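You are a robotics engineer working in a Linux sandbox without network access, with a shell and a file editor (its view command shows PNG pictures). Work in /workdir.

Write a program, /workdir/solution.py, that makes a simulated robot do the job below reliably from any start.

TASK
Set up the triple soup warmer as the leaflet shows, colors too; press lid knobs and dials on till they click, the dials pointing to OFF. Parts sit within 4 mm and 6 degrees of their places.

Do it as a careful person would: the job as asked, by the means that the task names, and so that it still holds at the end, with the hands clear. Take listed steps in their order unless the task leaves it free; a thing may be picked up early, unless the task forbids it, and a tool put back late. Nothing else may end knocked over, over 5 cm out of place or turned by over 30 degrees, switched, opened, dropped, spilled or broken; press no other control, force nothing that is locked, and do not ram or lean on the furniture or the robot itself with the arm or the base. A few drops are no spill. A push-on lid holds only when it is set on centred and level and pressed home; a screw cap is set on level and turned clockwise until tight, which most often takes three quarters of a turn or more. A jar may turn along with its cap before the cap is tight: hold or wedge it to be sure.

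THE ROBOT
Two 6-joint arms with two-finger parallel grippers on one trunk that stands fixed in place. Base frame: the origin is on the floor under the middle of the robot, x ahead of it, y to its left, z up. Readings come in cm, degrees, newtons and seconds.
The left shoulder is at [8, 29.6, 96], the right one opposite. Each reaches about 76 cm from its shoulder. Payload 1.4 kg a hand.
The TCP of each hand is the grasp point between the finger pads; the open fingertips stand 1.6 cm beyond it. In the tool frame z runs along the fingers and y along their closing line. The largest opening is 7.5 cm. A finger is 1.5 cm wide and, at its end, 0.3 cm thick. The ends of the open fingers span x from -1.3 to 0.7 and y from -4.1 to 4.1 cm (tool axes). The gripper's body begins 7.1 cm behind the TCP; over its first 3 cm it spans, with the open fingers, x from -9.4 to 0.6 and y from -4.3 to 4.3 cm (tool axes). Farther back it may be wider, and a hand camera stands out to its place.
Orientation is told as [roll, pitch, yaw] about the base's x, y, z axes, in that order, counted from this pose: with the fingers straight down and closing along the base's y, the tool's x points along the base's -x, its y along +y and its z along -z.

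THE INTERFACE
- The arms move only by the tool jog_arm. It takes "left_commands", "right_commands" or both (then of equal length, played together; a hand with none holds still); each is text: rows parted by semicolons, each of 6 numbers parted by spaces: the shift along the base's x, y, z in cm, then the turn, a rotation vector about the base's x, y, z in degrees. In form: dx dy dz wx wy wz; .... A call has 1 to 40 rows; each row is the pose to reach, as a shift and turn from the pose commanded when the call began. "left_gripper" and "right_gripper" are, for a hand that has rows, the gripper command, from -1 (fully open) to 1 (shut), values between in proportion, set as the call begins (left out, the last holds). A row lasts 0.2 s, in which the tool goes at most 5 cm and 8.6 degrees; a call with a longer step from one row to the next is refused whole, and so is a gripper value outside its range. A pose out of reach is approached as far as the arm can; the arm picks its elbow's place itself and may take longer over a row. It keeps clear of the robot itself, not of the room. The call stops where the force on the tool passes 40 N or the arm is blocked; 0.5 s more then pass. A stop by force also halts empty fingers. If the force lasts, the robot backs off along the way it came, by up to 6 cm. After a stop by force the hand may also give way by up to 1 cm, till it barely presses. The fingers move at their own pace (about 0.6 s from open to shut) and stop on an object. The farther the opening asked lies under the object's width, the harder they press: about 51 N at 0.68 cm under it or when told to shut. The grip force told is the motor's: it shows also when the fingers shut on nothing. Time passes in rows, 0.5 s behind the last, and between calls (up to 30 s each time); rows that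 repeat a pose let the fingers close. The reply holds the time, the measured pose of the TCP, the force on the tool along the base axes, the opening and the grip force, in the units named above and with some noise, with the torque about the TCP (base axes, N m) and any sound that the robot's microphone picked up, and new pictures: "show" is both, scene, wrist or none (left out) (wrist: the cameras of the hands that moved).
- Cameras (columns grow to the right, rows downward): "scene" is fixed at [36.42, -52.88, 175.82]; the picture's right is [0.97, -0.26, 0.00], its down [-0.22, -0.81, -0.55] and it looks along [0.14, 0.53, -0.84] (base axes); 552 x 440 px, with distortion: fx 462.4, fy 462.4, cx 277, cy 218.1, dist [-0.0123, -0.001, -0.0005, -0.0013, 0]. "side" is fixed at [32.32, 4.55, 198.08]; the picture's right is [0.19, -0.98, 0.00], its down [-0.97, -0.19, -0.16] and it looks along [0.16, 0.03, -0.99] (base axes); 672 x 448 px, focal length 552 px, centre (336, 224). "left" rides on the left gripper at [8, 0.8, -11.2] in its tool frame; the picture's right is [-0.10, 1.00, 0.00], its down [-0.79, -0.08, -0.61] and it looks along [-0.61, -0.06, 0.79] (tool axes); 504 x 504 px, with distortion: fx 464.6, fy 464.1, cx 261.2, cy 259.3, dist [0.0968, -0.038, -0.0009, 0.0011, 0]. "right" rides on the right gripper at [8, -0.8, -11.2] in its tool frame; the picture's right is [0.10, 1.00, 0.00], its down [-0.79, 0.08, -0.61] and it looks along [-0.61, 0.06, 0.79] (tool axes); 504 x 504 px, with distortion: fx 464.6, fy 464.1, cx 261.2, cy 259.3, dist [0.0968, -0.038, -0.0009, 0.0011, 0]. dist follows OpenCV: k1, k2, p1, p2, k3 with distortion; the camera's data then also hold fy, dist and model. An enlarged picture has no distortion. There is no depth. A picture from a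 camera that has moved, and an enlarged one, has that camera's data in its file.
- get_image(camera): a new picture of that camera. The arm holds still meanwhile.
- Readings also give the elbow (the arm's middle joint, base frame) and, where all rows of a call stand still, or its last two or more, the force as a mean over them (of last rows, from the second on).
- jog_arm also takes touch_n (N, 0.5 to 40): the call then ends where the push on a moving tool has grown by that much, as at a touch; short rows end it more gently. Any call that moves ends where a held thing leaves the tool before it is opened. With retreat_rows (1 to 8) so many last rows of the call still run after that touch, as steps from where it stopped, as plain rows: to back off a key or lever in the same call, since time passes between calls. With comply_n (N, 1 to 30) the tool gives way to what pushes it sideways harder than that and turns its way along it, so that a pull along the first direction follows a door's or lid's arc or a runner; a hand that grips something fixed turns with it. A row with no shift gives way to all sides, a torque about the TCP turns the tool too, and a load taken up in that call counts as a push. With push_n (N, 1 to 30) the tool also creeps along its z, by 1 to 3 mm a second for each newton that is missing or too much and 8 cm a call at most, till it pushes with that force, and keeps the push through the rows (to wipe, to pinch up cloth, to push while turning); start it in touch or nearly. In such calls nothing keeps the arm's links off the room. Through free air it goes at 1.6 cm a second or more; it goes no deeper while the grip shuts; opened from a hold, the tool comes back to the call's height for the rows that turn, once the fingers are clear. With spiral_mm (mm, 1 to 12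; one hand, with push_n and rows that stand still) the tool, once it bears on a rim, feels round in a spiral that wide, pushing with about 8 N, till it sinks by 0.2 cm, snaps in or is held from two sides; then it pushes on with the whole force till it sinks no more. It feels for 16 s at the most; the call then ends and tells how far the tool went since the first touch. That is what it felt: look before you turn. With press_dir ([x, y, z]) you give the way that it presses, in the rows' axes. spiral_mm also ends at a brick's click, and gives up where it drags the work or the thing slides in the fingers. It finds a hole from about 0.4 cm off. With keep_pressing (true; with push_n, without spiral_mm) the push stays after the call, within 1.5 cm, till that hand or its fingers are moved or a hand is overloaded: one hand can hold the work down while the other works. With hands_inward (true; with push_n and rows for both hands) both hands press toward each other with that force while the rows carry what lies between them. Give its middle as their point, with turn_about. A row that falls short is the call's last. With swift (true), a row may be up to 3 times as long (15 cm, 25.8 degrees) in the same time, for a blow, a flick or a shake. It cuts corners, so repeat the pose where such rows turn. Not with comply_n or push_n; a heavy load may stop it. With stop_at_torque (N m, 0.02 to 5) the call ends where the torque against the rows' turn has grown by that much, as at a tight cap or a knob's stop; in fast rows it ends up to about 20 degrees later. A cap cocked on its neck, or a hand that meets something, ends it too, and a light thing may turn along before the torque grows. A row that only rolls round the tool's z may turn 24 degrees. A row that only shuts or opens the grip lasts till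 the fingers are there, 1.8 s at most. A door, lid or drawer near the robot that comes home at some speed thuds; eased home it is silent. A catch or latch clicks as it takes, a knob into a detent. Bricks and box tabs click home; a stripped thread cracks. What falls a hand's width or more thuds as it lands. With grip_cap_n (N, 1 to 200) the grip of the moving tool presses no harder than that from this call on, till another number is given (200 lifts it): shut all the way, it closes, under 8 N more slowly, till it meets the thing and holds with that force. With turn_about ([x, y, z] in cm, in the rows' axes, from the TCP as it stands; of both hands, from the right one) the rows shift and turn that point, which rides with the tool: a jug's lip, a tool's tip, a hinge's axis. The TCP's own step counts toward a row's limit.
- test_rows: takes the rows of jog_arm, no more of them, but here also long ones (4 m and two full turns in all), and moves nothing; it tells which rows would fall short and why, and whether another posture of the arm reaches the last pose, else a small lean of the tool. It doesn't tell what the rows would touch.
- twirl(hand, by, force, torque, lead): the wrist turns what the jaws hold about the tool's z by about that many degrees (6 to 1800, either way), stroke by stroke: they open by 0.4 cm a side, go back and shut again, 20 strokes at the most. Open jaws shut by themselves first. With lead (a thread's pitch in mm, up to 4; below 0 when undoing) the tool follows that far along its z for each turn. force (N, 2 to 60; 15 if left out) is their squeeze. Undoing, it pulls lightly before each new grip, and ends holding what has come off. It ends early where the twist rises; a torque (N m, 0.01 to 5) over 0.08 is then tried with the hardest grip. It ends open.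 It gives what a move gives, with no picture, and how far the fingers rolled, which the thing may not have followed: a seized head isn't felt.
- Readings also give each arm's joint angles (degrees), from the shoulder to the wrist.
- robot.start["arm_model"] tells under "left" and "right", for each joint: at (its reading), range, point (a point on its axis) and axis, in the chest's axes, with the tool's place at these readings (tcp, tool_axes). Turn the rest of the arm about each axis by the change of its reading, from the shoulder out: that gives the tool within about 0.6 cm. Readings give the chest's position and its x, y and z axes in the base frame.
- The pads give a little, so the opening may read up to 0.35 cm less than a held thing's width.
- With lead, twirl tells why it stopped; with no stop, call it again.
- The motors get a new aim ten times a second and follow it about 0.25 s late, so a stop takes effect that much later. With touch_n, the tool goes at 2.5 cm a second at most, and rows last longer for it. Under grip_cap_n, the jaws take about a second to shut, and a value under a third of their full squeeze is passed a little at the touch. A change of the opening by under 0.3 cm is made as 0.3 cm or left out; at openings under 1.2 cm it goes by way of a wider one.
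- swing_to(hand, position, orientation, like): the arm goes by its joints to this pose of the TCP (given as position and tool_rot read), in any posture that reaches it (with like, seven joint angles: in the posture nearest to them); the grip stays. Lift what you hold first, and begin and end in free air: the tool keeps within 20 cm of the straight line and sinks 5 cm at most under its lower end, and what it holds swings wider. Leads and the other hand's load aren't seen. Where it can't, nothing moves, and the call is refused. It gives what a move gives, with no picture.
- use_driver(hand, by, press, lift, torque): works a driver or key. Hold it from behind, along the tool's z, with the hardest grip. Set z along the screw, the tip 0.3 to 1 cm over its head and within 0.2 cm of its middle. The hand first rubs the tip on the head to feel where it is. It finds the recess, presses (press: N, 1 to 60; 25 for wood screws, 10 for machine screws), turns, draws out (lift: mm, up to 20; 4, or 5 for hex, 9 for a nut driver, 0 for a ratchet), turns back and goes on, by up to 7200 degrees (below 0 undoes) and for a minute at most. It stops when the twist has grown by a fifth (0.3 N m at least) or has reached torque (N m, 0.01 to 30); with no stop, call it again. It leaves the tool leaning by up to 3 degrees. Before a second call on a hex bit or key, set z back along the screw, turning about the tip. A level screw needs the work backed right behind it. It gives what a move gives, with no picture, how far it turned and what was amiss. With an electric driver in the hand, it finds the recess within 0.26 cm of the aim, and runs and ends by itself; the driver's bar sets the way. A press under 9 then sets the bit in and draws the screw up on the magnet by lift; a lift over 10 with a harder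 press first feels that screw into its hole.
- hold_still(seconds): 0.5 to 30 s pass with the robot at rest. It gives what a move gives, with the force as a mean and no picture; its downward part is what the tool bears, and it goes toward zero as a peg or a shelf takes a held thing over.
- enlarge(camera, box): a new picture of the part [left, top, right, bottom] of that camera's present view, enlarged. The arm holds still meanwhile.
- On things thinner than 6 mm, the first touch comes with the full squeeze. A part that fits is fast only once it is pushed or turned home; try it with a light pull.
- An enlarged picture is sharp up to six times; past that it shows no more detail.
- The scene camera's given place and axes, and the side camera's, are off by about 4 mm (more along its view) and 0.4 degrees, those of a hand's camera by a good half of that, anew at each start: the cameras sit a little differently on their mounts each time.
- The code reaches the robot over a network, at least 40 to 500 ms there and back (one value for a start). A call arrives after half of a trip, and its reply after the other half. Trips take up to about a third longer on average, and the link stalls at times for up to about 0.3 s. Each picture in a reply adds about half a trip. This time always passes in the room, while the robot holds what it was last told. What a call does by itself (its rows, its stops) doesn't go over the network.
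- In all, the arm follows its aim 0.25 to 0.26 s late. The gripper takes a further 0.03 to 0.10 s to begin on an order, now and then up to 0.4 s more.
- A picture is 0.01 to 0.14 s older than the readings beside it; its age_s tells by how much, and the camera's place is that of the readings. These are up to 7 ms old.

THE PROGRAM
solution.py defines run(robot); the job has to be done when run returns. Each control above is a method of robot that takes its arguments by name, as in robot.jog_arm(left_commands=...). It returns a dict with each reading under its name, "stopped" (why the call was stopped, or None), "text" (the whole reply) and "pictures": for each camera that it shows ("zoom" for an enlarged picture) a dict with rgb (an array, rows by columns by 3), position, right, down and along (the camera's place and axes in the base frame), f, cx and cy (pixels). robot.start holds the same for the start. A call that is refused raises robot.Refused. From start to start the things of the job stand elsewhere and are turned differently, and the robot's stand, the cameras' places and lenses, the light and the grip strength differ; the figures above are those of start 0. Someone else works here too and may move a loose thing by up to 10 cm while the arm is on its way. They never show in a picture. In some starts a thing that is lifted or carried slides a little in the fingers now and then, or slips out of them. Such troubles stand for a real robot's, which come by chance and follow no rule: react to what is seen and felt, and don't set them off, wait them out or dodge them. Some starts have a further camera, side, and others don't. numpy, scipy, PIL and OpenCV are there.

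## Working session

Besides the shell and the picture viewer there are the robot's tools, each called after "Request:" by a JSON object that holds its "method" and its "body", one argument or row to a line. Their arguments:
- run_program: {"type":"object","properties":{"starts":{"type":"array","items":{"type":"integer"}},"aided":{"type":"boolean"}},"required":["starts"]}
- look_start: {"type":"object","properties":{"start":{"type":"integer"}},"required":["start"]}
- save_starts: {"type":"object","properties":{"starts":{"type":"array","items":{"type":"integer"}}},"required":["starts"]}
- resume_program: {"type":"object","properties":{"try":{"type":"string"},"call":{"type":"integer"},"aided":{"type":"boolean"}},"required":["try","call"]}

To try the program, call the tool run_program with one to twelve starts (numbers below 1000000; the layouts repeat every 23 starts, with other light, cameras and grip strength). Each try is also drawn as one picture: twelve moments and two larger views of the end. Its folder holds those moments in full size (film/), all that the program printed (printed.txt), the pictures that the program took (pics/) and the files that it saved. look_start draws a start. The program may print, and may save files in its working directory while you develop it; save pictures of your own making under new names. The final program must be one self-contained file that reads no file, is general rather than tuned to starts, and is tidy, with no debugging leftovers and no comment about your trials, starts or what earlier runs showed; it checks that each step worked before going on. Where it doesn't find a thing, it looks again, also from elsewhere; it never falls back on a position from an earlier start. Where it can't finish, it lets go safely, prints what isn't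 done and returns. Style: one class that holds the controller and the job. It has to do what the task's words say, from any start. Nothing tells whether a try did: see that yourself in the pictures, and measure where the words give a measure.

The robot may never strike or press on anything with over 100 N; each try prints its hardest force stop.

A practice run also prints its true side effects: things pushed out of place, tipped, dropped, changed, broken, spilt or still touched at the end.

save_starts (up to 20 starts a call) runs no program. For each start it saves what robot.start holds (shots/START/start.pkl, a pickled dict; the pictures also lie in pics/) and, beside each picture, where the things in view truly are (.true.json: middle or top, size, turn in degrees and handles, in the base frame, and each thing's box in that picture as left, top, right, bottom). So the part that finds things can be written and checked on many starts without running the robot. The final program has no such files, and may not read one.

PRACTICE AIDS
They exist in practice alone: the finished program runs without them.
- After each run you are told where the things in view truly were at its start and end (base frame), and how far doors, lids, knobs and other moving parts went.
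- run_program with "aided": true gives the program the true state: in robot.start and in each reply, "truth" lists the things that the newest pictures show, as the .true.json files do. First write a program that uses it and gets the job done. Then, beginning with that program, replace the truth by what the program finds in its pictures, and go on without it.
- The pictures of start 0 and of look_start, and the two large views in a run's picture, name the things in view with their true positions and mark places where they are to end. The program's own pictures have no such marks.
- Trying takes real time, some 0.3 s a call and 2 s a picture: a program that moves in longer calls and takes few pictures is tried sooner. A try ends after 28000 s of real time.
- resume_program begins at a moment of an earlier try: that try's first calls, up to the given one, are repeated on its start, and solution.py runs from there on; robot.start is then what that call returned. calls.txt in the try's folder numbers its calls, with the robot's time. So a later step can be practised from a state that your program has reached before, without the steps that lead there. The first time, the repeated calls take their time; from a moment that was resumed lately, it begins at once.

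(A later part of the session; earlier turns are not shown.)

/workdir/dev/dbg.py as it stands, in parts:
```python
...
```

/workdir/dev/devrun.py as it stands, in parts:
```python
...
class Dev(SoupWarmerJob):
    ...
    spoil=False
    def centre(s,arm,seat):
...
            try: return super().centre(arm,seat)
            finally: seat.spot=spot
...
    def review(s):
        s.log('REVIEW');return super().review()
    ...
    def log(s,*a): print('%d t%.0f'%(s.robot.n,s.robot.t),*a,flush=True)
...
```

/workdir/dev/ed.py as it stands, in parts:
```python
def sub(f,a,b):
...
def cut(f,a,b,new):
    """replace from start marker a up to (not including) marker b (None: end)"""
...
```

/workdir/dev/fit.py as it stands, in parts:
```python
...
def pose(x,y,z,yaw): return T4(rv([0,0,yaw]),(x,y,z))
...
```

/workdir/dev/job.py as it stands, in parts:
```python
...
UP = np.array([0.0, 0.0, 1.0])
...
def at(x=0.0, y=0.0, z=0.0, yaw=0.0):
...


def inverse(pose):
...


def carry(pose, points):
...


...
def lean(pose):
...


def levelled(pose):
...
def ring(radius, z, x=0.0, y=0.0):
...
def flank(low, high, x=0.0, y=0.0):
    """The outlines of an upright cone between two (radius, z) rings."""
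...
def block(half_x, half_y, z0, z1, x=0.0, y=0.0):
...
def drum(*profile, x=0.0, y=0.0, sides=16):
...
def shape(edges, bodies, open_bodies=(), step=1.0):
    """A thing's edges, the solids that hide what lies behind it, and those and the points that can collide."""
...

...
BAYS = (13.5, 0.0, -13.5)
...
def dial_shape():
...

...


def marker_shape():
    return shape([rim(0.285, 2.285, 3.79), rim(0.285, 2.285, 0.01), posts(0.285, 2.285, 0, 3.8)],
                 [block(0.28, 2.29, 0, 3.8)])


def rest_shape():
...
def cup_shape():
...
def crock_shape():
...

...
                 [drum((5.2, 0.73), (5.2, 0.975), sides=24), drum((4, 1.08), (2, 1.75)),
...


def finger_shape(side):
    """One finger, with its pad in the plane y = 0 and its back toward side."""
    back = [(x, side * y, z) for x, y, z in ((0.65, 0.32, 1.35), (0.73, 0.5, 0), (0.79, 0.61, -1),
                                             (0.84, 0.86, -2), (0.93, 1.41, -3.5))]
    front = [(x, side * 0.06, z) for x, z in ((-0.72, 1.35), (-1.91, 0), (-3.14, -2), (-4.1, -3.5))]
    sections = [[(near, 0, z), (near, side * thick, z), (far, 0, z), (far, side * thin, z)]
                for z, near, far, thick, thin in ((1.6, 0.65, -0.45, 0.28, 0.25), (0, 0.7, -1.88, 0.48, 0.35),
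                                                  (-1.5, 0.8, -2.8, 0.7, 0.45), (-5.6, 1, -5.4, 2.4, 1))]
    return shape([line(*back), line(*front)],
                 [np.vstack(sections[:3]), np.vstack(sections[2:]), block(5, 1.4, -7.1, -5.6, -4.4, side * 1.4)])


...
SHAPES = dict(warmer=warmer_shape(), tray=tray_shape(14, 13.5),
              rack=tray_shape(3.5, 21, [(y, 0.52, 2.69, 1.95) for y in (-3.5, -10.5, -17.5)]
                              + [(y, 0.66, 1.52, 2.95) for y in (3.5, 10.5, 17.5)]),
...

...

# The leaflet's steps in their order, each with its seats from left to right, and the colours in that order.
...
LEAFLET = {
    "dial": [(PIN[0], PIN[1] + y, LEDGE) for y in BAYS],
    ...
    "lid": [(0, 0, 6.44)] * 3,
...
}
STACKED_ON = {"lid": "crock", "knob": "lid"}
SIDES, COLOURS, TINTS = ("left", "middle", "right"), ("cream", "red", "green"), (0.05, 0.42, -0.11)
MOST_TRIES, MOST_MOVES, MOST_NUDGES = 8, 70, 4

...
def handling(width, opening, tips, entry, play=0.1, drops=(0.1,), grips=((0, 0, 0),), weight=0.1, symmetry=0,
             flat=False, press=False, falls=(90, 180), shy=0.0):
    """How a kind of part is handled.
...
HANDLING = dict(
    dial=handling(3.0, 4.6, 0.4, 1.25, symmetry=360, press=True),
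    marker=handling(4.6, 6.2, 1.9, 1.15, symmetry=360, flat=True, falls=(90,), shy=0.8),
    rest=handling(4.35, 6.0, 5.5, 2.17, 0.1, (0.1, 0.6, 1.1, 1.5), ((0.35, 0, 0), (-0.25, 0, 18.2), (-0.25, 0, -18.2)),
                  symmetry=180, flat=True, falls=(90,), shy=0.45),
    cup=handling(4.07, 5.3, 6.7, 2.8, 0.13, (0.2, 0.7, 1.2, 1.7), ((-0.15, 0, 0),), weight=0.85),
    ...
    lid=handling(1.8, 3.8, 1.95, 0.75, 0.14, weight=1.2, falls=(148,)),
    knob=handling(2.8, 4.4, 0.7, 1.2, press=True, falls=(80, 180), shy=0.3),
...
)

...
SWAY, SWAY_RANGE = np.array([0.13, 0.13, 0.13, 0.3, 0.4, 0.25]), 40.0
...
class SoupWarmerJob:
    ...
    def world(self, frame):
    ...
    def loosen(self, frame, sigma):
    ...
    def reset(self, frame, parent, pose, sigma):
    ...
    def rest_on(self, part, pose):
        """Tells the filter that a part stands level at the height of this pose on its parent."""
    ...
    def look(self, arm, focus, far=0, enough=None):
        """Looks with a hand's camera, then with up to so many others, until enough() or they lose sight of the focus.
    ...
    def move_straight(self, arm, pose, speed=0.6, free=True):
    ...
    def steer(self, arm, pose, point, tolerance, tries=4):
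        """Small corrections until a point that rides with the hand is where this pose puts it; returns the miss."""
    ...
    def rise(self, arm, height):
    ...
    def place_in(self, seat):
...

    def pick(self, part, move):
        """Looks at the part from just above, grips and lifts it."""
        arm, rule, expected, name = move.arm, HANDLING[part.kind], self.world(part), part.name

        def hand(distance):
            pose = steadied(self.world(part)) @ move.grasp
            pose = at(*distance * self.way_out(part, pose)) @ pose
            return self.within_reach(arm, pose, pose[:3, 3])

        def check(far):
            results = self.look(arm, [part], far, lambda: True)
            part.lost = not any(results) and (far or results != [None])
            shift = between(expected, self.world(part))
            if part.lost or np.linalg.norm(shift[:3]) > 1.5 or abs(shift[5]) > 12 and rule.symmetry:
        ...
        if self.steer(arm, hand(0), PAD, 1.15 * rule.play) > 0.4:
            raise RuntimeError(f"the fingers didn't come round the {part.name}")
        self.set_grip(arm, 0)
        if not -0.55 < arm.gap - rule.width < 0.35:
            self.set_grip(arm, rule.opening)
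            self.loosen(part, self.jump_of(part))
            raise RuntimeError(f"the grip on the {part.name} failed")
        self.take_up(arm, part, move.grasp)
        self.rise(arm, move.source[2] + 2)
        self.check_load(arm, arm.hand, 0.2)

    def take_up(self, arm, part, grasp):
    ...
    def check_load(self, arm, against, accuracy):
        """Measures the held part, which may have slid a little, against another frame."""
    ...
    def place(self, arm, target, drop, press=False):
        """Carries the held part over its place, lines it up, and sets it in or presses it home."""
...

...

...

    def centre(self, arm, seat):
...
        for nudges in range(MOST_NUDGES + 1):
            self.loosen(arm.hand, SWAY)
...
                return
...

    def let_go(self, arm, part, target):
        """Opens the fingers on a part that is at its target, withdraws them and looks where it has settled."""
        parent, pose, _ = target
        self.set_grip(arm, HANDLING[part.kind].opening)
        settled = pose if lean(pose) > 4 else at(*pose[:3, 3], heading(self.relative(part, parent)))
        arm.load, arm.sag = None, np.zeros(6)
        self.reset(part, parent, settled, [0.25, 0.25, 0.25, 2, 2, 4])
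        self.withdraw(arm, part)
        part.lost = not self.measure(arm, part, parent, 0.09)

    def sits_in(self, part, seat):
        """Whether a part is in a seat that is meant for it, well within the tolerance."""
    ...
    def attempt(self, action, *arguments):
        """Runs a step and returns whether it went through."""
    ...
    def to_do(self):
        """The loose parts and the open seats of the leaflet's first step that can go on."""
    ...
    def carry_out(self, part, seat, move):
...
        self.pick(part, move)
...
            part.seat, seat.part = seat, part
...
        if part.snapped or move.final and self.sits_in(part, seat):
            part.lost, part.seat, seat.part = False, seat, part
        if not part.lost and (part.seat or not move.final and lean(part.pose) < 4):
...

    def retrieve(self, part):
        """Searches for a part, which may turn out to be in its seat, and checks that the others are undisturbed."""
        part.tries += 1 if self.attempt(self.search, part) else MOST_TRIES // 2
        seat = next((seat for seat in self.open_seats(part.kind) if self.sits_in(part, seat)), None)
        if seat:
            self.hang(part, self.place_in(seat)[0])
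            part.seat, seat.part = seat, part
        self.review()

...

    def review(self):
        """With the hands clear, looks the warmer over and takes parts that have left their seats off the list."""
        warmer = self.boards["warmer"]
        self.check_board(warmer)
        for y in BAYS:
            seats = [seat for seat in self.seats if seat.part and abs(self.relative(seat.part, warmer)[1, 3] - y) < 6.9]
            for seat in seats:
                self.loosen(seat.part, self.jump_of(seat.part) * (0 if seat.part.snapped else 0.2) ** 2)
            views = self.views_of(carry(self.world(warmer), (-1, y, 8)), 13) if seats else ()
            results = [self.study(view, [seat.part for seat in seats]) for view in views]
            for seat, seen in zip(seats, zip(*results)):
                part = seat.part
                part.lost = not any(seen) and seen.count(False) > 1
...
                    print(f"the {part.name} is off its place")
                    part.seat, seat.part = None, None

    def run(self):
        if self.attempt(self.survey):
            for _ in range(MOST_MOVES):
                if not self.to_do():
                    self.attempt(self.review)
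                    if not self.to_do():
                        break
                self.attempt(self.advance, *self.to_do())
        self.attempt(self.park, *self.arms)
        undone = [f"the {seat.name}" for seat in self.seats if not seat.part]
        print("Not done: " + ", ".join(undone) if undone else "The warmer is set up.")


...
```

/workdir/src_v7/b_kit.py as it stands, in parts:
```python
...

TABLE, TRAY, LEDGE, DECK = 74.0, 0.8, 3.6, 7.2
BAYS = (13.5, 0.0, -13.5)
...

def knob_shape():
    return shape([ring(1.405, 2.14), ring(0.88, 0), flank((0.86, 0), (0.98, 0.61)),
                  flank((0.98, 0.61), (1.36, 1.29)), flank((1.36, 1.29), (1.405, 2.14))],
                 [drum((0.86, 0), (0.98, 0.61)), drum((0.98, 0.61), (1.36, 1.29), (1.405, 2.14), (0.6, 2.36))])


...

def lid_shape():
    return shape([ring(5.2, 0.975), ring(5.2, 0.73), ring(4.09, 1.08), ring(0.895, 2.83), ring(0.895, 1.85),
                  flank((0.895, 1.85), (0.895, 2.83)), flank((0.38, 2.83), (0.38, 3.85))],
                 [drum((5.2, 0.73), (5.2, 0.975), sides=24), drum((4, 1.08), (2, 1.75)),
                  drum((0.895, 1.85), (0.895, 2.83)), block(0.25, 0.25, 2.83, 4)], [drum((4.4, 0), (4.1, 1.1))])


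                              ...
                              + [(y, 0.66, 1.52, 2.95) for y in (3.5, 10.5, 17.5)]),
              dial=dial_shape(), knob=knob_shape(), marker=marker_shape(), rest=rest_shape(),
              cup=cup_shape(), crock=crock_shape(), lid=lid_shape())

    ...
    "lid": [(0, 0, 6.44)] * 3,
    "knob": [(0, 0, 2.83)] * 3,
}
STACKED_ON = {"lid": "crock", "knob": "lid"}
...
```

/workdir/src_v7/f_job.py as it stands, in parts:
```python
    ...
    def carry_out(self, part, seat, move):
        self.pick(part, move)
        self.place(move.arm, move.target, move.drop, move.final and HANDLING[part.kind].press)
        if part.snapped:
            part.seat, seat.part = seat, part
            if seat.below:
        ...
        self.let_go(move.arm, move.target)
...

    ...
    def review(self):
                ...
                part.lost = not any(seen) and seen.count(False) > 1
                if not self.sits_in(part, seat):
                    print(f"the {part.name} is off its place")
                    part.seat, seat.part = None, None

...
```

```bash
cd /workdir/dev; python3 - <<'E'
from ed import *
cut(K,'def knob_shape():','def marker_shape','''def knob_at(z):
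    """The edges and bodies of a knob whose foot is at this height."""
    profile = [(0.86, z), (0.98, z + 0.61), (1.36, z + 1.29), (1.405, z + 2.14), (0.6, z + 2.36)]
    return ([ring(*profile[3]), ring(0.88, z)] + [flank(a, b) for a, b in zip(profile, profile[1:4])],
            [drum(*profile[:2]), drum(*profile[1:])])


''')
cut(K,'def lid_shape():','def finger_shape','''def lid_shape(edges, bodies):
    """A lid with these on its hub: the bare stem or a knob."""
    return shape([ring(5.2, 0.975), ring(5.2, 0.73), ring(4.09, 1.08), ring(0.895, HUB), ring(0.895, 1.85),
                  flank((0.895, 1.85), (0.895, HUB)), *edges],
                 [drum((5.2, 0.73), (5.2, 0.975), sides=24), drum((4, 1.08), (2, 1.75)),
                  drum((0.895, 1.85), (0.895, HUB)), *bodies], [drum((4.4, 0), (4.1, 1.1))])


''')
sub(K,'TABLE, TRAY, LEDGE, DECK = 74.0, 0.8, 3.6, 7.2','TABLE, TRAY, LEDGE, DECK, HUB = 74.0, 0.8, 3.6, 7.2, 2.83')
sub(K,'''dial=dial_shape(), knob=knob_shape(), marker=marker_shape(), rest=rest_shape(),
              cup=cup_shape(), crock=crock_shape(), lid=lid_shape())''','''dial=dial_shape(), marker=marker_shape(), rest=rest_shape(), cup=cup_shape(), crock=crock_shape(),
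              lid=lid_shape([flank((0.38, HUB), (0.38, 3.85))], [block(0.25, 0.25, HUB, 4)]),
              knob=shape(*knob_at(0)), cover=lid_shape(*knob_at(HUB)))''')
sub(K,'''and the colours in that order.
''','''and the colours in that order.
# A cover is a lid with its knob on; it takes over the lid's seat, and is set back there if it has left it.
''')
sub(K,'''    "knob": [(0, 0, 2.83)] * 3,
''','''    "knob": [(0, 0, HUB)] * 3,
    "cover": [],
''')
sub(K,'''falls=(80, 180), shy=0.3),
''','''falls=(80, 180), shy=0.3),
    cover=handling(2.8, 4.4, HUB + 0.7, 0.75, 0.14, weight=1.3, falls=(135,)),
''')
sub(K,'8, 70, 5','8, 70, 4')
cut(F,'    def way_home(self, seat):','    def let_go(','''    def join(self, arm, seat):
        """Makes one piece of the held knob and the lid that it has snapped on. Returns that and its seat."""
        knob, lid = arm.load, seat.below.part
        self.things = [thing for thing in self.things if thing is not knob]
        self.seats = [other for other in self.seats if other is not seat]
        self.reset(lid, arm.hand, knob.pose @ inverse(seat.pose), [0.12, 0.12, 0.05, 1.5, 1.5, 1])
        lid.kind, lid.shape, lid.seat, lid.tries, lid.failures = "cover", SHAPES["cover"], None, 0, []
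        arm.load, seat.below.kind, seat.below.part = lid, "cover", None
        return lid, seat.below

    def way_home(self, part, seat):
        """From a part to its place on the warmer; in a stack, the play of all that lies below adds up."""
        return carry(self.world(self.boards["warmer"]), seat.spot) - self.world(part)[:3, 3]

    def centre(self, arm, seat):
        """Eases the held cover to the middle of its well, keeping it down and level; the crock may slide along."""
        cover = arm.load
        for nudges in range(MOST_NUDGES + 1):
            self.loosen(arm.hand, SWAY)
            self.loosen(seat.below.part, [0.15, 0.15, 0, 0, 0, 0])
            self.look(arm, [self.boards["warmer"], cover], 2)
            way = self.way_home(cover, seat)
            if nudges == MOST_NUDGES or np.linalg.norm(way * (1, 1, 0.5)) < 0.21 + 0.02 * nudges:
                return
            goal = at(*np.clip(way, -0.4, 0.4)) @ levelled(self.world(cover))
            self.steer(arm, goal @ inverse(cover.pose), cover.pose[:3, 3], 0.15, 2)

''')
cut(F,'''        self.place(move.arm, move.target, move.drop, move.final''','''    def retrieve(''','''        arm, target = move.arm, move.target
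        self.place(arm, target, move.drop, move.final and HANDLING[part.kind].press)
        if part.snapped and seat.below:
            part, seat = self.join(arm, seat)
            target = self.place_in(seat)
        elif part.snapped:
            part.seat, seat.part = seat, part
        if part.kind == "cover" and move.final:
            self.attempt(self.centre, arm, seat)
        self.let_go(arm, part, target)
        if part.snapped or move.final and self.sits_in(part, seat):
            part.lost, part.seat, seat.part = False, seat, part
        if not part.lost and (part.seat or not move.final and lean(part.pose) < 4):
            self.rest_on(part, target[1])

''')
sub(F,'''        self.pick(part, move)
        arm, target = move.arm, move.target
''','''        arm, target = move.arm, move.target
        self.pick(part, move)
''')
cut(F,'    def stray_stack(self):','    def review(self):','')
sub(F,'''                if not self.sits_in(part, seat):
                    print''','''                if not self.sits_in(part, seat) or np.linalg.norm(self.way_home(part, seat)[:2]) > 0.36:
                    print''')
cut(F,'''                if self.to_do():
                    self.attempt(self.advance''','''        print("Not done''','''                    if not self.to_do():
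                        break
                self.attempt(self.advance, *self.to_do())
        self.attempt(self.park, *self.arms)
        undone = [f"the {seat.name}" for seat in self.seats if not seat.part]
''')
# grip and pick are one step again
sub(F,'''    def grip(self, part, move):
        """Looks at the part from just above and takes hold of it."""''','''    def pick(self, part, move):
        """Looks at the part from just above, grips and lifts it."""''')
sub(F,'''
    def pick(self, part, move):
        self.grip(part, move)
        self.rise(move.arm, move.source[2] + 2)
        self.check_load(move.arm, move.arm.hand, 0.2)
''','''        self.rise(arm, move.source[2] + 2)
        self.check_load(arm, arm.hand, 0.2)
''')
cut('dev/devrun.py','    def centre(s,arm,seat):','    def review(s):','''    def centre(s,arm,seat):
        first=not hasattr(seat,'spoilt');seat.spoilt=True;u=s.luck.random();a=s.luck.uniform(0,6.3);d=np.array([np.cos(a),np.sin(a),0])
        if first and u<Dev.spoil/2:
            s.log('SPOIL askew',d);s.move_straight(arm,at(z=1.1)@s.world(arm.hand));s.move_straight(arm,at(*s.luck.uniform(.6,1.2)*d-.3*UP)@s.world(arm.hand),free=False);return
        if first and u<Dev.spoil:
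            s.log('SPOIL shift',d);spot=seat.spot;seat.spot=spot+.55*d
            try: return super().centre(arm,seat)
            finally: seat.spot=spot
        s.log('CENTRE');super().centre(arm,seat);s.log('CENTRED',s.way_home(arm.load,seat))
''')
E
cd ..; python3 dev/build.py; awk 'length>120' dev/job.py; python3 dev/t_plan.py "[7]" | tail -3; diff <(cat src_v7/f_job.py) src/f_job.py | head -150
```

```text
The warmer is set up.
7 diL26/3 diR38/3 diL36/4 maL20/1 maL26/2 maL34/2 reL56/2 reL58/2 reL60/4 cuL60/5d0.7 crL38/2 crL48/2 crL58/3 liR56/3 liL60/6 li*R38/0 liL40/1 knL40/1 knL46/1 knL50/2 rows 2088 62s
446a447,460
>     def join(self, arm, seat):
>         """Makes one piece of the held knob and the lid that it has snapped on. Returns that and its seat."""
>         knob, lid = arm.load, seat.below.part
>         self.things = [thing for thing in self.things if thing is not knob]
>         self.seats = [other for other in self.seats if other is not seat]
>         self.reset(lid, arm.hand, knob.pose @ inverse(seat.pose), [0.12, 0.12, 0.05, 1.5, 1.5, 1])
>         lid.kind, lid.shape, lid.seat, lid.tries, lid.failures = "cover", SHAPES["cover"], None, 0, []
>         arm.load, seat.below.kind, seat.below.part = lid, "cover", None
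>         return lid, seat.below
> 
>     def way_home(self, part, seat):
>         """From a part to its place on the warmer; in a stack, the play of all that lies below adds up."""
>         return carry(self.world(self.boards["warmer"]), seat.spot) - self.world(part)[:3, 3]
> 
448,450c462,464
<         """Eases the stack that a pressed part sits on back to the middle of its well."""
<         warmer, part = self.boards["warmer"], arm.load
<         for _ in range(3):
---
>         """Eases the held cover to the middle of its well, keeping it down and level; the crock may slide along."""
>         cover = arm.load
>         for nudges in range(MOST_NUDGES + 1):
452,456c466,469
<             for below in (seat.below.part, seat.below.part.parent):
<                 self.loosen(below, [0.15, 0.15, 0, 0, 0, 0])
<             self.measure(arm, part, warmer, 0.08)
<             shift = (carry(self.world(warmer), (0, seat.bay, 0)) - self.world(part)[:3, 3])[:2]
<             if np.linalg.norm(shift) < 0.18:
---
>             self.loosen(seat.below.part, [0.15, 0.15, 0, 0, 0, 0])
>             self.look(arm, [self.boards["warmer"], cover], 2)
>             way = self.way_home(cover, seat)
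>             if nudges == MOST_NUDGES or np.linalg.norm(way * (1, 1, 0.5)) < 0.21 + 0.02 * nudges:
458c471,472
<             self.steer(arm, at(*np.clip(shift, -0.4, 0.4)) @ self.world(arm.hand), part.pose[:3, 3], 0.15, 2)
---
>             goal = at(*np.clip(way, -0.4, 0.4)) @ levelled(self.world(cover))
>             self.steer(arm, goal @ inverse(cover.pose), cover.pose[:3, 3], 0.15, 2)
460c474
<     def let_go(self, arm, target):
---
>     def let_go(self, arm, part, target):
462c476
<         part, (parent, pose, _) = arm.load, target
---
>         parent, pose, _ = target
489c503
<         self.let_go(arm, place)
---
>         self.let_go(arm, arm.load, place)
545a560
>         arm, target = move.arm, move.target
547,548c562,566
<         self.place(move.arm, move.target, move.drop, move.final and HANDLING[part.kind].press)
<         if part.snapped:
---
>         self.place(arm, target, move.drop, move.final and HANDLING[part.kind].press)
>         if part.snapped and seat.below:
>             part, seat = self.join(arm, seat)
>             target = self.place_in(seat)
>         elif part.snapped:
550,552c568,570
<             if seat.below:
<                 self.attempt(self.centre, move.arm, seat)
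<         self.let_go(move.arm, move.target)
---
>         if part.kind == "cover" and move.final:
>             self.attempt(self.centre, arm, seat)
>         self.let_go(arm, part, target)
556c574
<             self.rest_on(part, move.target[1])
---
>             self.rest_on(part, target[1])
589a608,609
>             for seat in seats:
>                 self.loosen(seat.part, self.jump_of(seat.part) * (0 if seat.part.snapped else 0.2) ** 2)
595c615
<                 if not self.sits_in(part, seat):
---
>                 if not self.sits_in(part, seat) or np.linalg.norm(self.way_home(part, seat)[:2]) > 0.36:
```

```bash
cd /workdir; ls; cat solution.py; ls dev src; wc -l src/*.py; cat dev/devrun.py
```

```text
dev
pics
runs
shots
solution.py
src
src_v1
src_v2
src_v3
src_v4
src_v5
src_v6
src_v7
start0
v
import sys
sys.path.insert(0,'/workdir/dev')
import devrun
def run(robot):
    o=dict(limit=2600,only=('crock','lid','knob'),spoil=.7)
    devrun.mixed(robot,o,dict(o,noside=True))
dev:
__pycache__
arm2.py
build.py
cam.py
ctl.py
dbg.py
devrun.py
ed.py
err1.pkl
err1.py
err14.pkl
fit.py
gb.pkl
geo_base.py
geo_parts.py
gp.pkl
job.py
job_025.py
kin.py
mk.sh
mont.py
ortho.py
osheet.py
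plan2.sh
plot.py
reach.py
rep.sh
shapefit.py
sheet.py
t_blk.py
t_blk2.py
t_boards.py
t_c2.py
t_centre.py
t_collect.py
t_crop.py
t_dial.py
t_dial2.py
t_dial3.py
t_err.py
t_final.py
t_final2.py
t_fingers.py
t_land.py
t_leaf.py
t_lid.py
t_load.py
t_loc.py
t_loc2.py
t_loc3.py
t_loc4.py
t_moves.py
t_mv.py
t_mv2.py
t_mv3.py
t_par.py
t_plan.py
t_q.py
t_reach.py
t_replay.py
t_right.py
t_s2.py
t_s3.py
t_shapes.py
t_tint.py
t_tint2.py
t_tint3.py
t_tint4.py
views.pkl
wrapper_last.py

src:
a_geometry.py
b_kit.py
c_helpers.py
d_estimate.py
e_motion.py
f_job.py
  253 src/a_geometry.py
  191 src/b_kit.py
  262 src/c_helpers.py
  326 src/d_estimate.py
  191 src/e_motion.py
  633 src/f_job.py
 1856 total
"""Dev wrapper: logs, overlays, checkpoints."""
import sys,os,pickle,time,json,traceback,glob
sys.path.insert(0,'/workdir/dev')
import job
import cv2;cv2.setNumThreads(1)
from dbg import *
class Rob:
    noside=False
    def __init__(s,r,n=0): s.r=r;s.start={**r.start,'pictures':{k:v for k,v in r.start['pictures'].items() if k!='side' or not Rob.noside}};s.n=n;s.Refused=r.Refused;s.t=r.start.get('t',0);s.real=0
    def __getattr__(s,k):
        def f(**kw):
            if s.t>Rob.limit: raise SystemError('too long')
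            t0=time.time();s.n+=1;rep=getattr(s.r,k)(**kw);s.real+=time.time()-t0;s.t=rep.get('t',s.t);s.last=rep
            for l in rep['text'].split('\n'):
                if not l.startswith(('left','right','t:','chest','stops so')) and k in('jog_arm','swing_to') and l.strip(): print('    TEXT',s.n,l[:200])
            return rep
        return f
def ps(T): return '[%.2f %.2f %.2f | %.1f %.1f %.1f]'%(*T[:3,3],*turn_vector(T[:3,:3]))
class Dev(SoupWarmerJob):
    stop=None;fakes={};shove=None;keep=False;only=None;drops={};dropping=False
    def open_seats(s,kind): return super().open_seats(kind) if not Dev.only or kind in Dev.only else []
    spoil=False
    def centre(s,arm,seat):
        first=not hasattr(seat,'spoilt');seat.spoilt=True;u=s.luck.random();a=s.luck.uniform(0,6.3);d=np.array([np.cos(a),np.sin(a),0])
        if first and u<Dev.spoil/2:
            s.log('SPOIL askew',d);s.move_straight(arm,at(z=1.1)@s.world(arm.hand));s.move_straight(arm,at(*s.luck.uniform(.6,1.2)*d-.3*UP)@s.world(arm.hand),free=False);return
        if first and u<Dev.spoil:
            s.log('SPOIL shift',d);spot=seat.spot;seat.spot=spot+.55*d
            try: return super().centre(arm,seat)
            finally: seat.spot=spot
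        s.log('CENTRE');super().centre(arm,seat);s.log('CENTRED',s.way_home(arm.load,seat))
    def review(s):
        s.log('REVIEW');return super().review()
    def travel(s,arm,pose,gap=None):
        p=arm.load
        s.dropping=bool(p and not any(hasattr(t,'fell') for t in s.things if t.kind==p.kind) and not hasattr(p,'dropped') and s.luck.random()<Dev.drops.get(p.kind,0))
        if p: p.dropped=True
        return super().travel(arm,pose,gap)
    def search(s,part):
        s.log('SEARCH',part.name,ps(s.world(part)),'tries',part.tries);super().search(part);s.log('FOUND',part.name,ps(s.world(part)),'lean %.0f'%lean(s.world(part)),'pointer',part.pointer_seen,'tints',np.round(part.tints,2))
    def inspect(s,point,size):
        r=super().inspect(point,size);s.flush();return r
    def dump(s,name,*more):
        s.flush();r=s.robot;s.robot=None;s.known_costs={};pickle.dump((r.n,s.__dict__,*more),open('%s_%d.pkl'%(name,r.n),'wb'));s.robot=r
    def __init__(s,robot): os.makedirs('o',exist_ok=True);s.moves=[];s.cur=None;s.luck=np.random.default_rng(int(os.getcwd().split('start')[-1].split('_')[0]));super().__init__(Rob(robot))
    def log(s,*a): print('%d t%.0f'%(s.robot.n,s.robot.t),*a,flush=True)
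    def take_view(s,camera,around=None,size=11):
        s.flush();v=super().take_view(camera,around,size);v.pic=s.robot.last['pictures'][camera.name if around is None else 'zoom'];v.rgb=v.pic['rgb'];v.n=s.robot.n;v.notes=[];s.cur=v;return v
    def flush(s):
        v=s.cur;s.cur=None
        if v is None: return
        v.blockers=s.blockers(v.camera);a=[a for a in s.arms if a.camera is v.camera]
        cv2.imwrite('o/%03d.jpg'%v.n,overlay(s,v,s.present()+(a[0].fingers if a else []),1.5),[1,88])
        if 'warmer' in s.boards:
            W=s.boards['warmer'];arm=a[0] if a else next((x for x in s.arms if x.load),s.arms[0])
            pickle.dump(dict(n=v.n,cam=v.camera.name,pic={k:x for k,x in v.pic.items() if k!='rgb'},eye=s.relative(v.camera,W),hand=s.relative(arm.hand,W),gap=arm.gap,q=1,held=arm.load and arm.load.kind,
                things=[(t.name,t.kind,s.relative(t,W)) for t in s.present()]),open('o/%03d.pkl'%v.n,'wb'))
    def note(s,view,thing,fit):
        if fit: view.notes.append('%s%.0f'%(thing.kind[:2],fit.quality*100)+('' if fit.good else '!'))
        return super().note(view,thing,fit)
    def study(s,view,focus=()):
        r=super().study(view,focus);x=''
        if focus:
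            f=focus[-1];o=focus[0] if len(focus)>1 else f.parent
            x='| %s %s sd%s'%(f.name,ps(s.relative(f,o)),s.doubt(f,o)[:3].round(2))+(' inhand '+ps(f.pose) if any(a.load is f for a in s.arms) else '')
        s.log('  see',view.camera.name,' '.join(view.notes),x);return r
    def send(s,arm,aims,*a,**o):
        s.flush();q0,a0=arm.q,arm.aim
        if s.dropping:
            s.dropping=False;k=int(s.luck.uniform(.15,.9)*(len(aims)-3))+1;super().send(arm,aims[:k]);s.log('DROPPING',arm.load.name,k,len(aims),ps(s.world(arm.load)))
            super().send(arm,aims[k:k+3],**{arm.name+'_gripper':float(1-min(7.5,HANDLING[arm.load.kind].opening+1)/3.75)})
            p=arm.load;p.fell=True;s.hang(p,None);arm.load,p.lost=None,True;raise RuntimeError('dropped on purpose')
        try: return super().send(arm,aims,*a,**o)
        finally: s.moves.append(dict(n=s.robot.n,side=arm.side,q0=q0,a0=a0,aims=np.array(aims),q=arm.q,sag=s.holding_lead(arm,arm.q),load=arm.load and arm.load.kind,F=np.array(s.robot.last.get(arm.name+'_wrist_force',0)),who=sys._getframe(2).f_code.co_name))
    def steer(s,arm,pose,point,tol,tries=4):
        n=s.robot.n;e=lambda:between(s.world(arm.hand)@at(*point),pose@at(*point));e0=e();r=super().steer(arm,pose,point,tol,tries);s.log('  steer',s.robot.n-n,e0,'->',e());return r
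    def push(s,arm,pose,forces):
        r=super().push(arm,pose,forces);s.log('  push',np.array(forces[0]),len(forces),'F',np.array(s.robot.last.get(arm.name+'_wrist_force',0)),'off',s.offset(arm,pose) if arm.load else between(pose,s.world(arm.hand)));return r
    def lower(s,arm,pose):
        s.log('  lower from',s.offset(arm,pose));r=super().lower(arm,pose);s.log('  lower',r,'off',between(pose@arm.load.pose,s.world(arm.load)),'F',np.array(s.robot.last.get(arm.name+'_wrist_force',0)));return r
    def set_grip(s,arm,gap): super().set_grip(arm,gap);s.log('  grip',gap,'->',arm.gap)
    def pick(s,part,m):
        G=steadied(s.world(part))@m.grasp;P=levelled(s.world(m.target[0])@m.target[1])@m.grasp
        az=lambda T:np.degrees(np.arctan2(-T[0,1],T[1,1]))
        s.log('PICK',part.name,ps(s.world(part)),m.arm.name,'cost %.1f tilt %.0f az %.0f->%.0f drop %.1f'%(m.cost,np.degrees(np.arccos(-G[2,2])),az(G),az(P),m.drop),'to',P[:3,3],'final' if m.final else 'RELAY','lean %.0f->%.0f'%(lean(s.world(part)),lean(m.target[1])))
        return super().pick(part,m)
    def weigh(s,part,views,pose,slack):
        r=super().weigh(part,views,pose,slack);s.T.append((r[0]*(1.15 if slack[2]<.1 else 1),part.pose,r[2]));return r
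    def locate(s,part,views,centre,radius,needed):
        t0=time.process_time();s.T=[];s.dump('loc',[t is part for t in s.things].index(True),[(v.pic,v.camera,v.blockers) for v in views],centre);r=super().locate(part,views,centre,radius,needed);T=s.T;s.T=[]
        s.log('LOCATE',part.name,centre,radius,[v.camera.name for v in views],'cpu %.0f'%(time.process_time()-t0));seen=[]
        for e,pose,fits in sorted(T,key=lambda t:-t[0]):
            if any(np.linalg.norm(pose[:3,3]-m)<1.5 and pose[:3,2]@z>.9 for m,z in seen) or len(seen)>1: continue
            seen.append((pose[:3,3],pose[:3,2]));print('      CAND %.2f'%e,ps(pose),'lean %.0f'%lean(pose),[(f.count,round(float(f.quality),2)) for f in fits if f])
        return r
    def attempt(s,*a):
        r=super().attempt(*a)
        if not r: s.log('MISHAP in',a[0].__name__)
        return r
    def sits_in(s,part,seat):
        r=super().sits_in(part,seat);s.log('SEATED' if r else 'NOT SEATED',part.name,ps(inverse(seat.pose)@s.relative(part,s.place_in(seat)[0])));return r
    def find_board(s,view,group,beside):
        super().find_board(view,group,beside);s.log('board',group[0].name,not group[0].lost,ps(group[0].pose),' '.join(view.notes));view.notes=[]
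    def advance(s,parts,seats):
        s.dump('ck');r=s.robot
        s.log('CHECKPOINT',parts[0].kind,'real %.0f cpu %.0f'%(r.real,time.process_time()),time.strftime('%H:%M:%S'))
        if Dev.stop==parts[0].kind: raise SystemError('stop')
        if Dev.shove==parts[0].kind: Dev.shove=None;W=s.boards['warmer'];W.pose=W.pose@at(*s.luck.uniform(-1,1,2)*(2,7),0,s.luck.uniform(-6,6));s.log('SHOVED',ps(W.pose))
        for p in parts:
            if Dev.fakes.get(p.kind,0)>sum(hasattr(t,'faked') for t in s.things if t.kind==p.kind) and not hasattr(p,'faked') and p.parent is p.home[0] and not p.lost and not any(getattr(t,'faked',0)==1 for t in s.things):
                here=s.world(p)[:3,3];spots=[x for x in s.free_spots(p,here) if 3<np.linalg.norm((s.world(x[0])@x[1])[:3,3]-here)<10.5 and x[0] is p.parent]
                p.faked=2
                if spots: x=spots[s.luck.integers(len(spots))];s.log('FAKE MOVE',p.name,ps(s.world(p)));p.pose=x[1]@at(yaw=heading(p.pose));p.home=x[0],x[1];p.faked=1;p.tries=-.9;s.log('   to',ps(s.world(p)))
        if any(getattr(p,'faked',0)==1 and p.lost for p in parts):
            for p in parts: p.faked=2 if getattr(p,'faked',0)==1 else getattr(p,'faked',None) or 0;p.faked or delattr(p,'faked')
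        return super().advance(parts,seats)
def mixed(robot,*cfgs):
    main(robot,**cfgs[int(os.getcwd().split('start')[-1].split('_')[0])%len(cfgs)])
def main(robot,resume=None,stop=None,only=None,drops={},limit=1750,shove=None,fakes={},noside=False,spoil=0):
    Dev.spoil=spoil
    Rob.noside=noside
    Dev.fakes=fakes;Dev.shove=shove;Dev.stop=stop;Dev.only=only;Dev.drops=drops;Rob.limit=limit;out=sys.stdout;sys.stdout=open('log.txt','w')
    if resume:
        n,d=pickle.load(open(glob.glob('/workdir/runs/'+resume)[0],'rb'));J=Dev.__new__(Dev);J.__dict__.update(d);J.robot=Rob(robot,n);os.makedirs('o',exist_ok=True);J.survey=lambda:None
        J.survey=None;del J.survey;Dev.survey=lambda s:None
        for t in J.things: t.shape=SHAPES[t.kind]
    else: J=Dev(robot);Dev.survey=SoupWarmerJob.survey
    try: J.run()
    except Exception: traceback.print_exc(file=sys.stdout)
    J.flush();pickle.dump(J.moves,open('moves.pkl','wb'))
    J.log('END real %.0f cpu %.0f'%(J.robot.real,time.process_time()),'joint offsets',[a.flange.learnt for a in J.arms])
    if 'warmer' in J.boards:
        W=J.boards['warmer'];print('warmer',ps(W.pose))
        for s in J.seats:
            if s.part: e=J.relative(s.part,W);n=s.spot[:2];print('FINAL',s.kind,s.colour,'%.2f'%np.linalg.norm(e[:2,3]-n),e[:2,3]-n,'z %.2f lean %.1f yaw %.1f'%(e[2,3],lean(e),heading(e)))
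    sys.stdout.flush();sys.stdout=out;print([l.strip()[:80] for l in open('log.txt') if l[:3] in('The','Not','Tra','the','I c','no ')][-6:])
```

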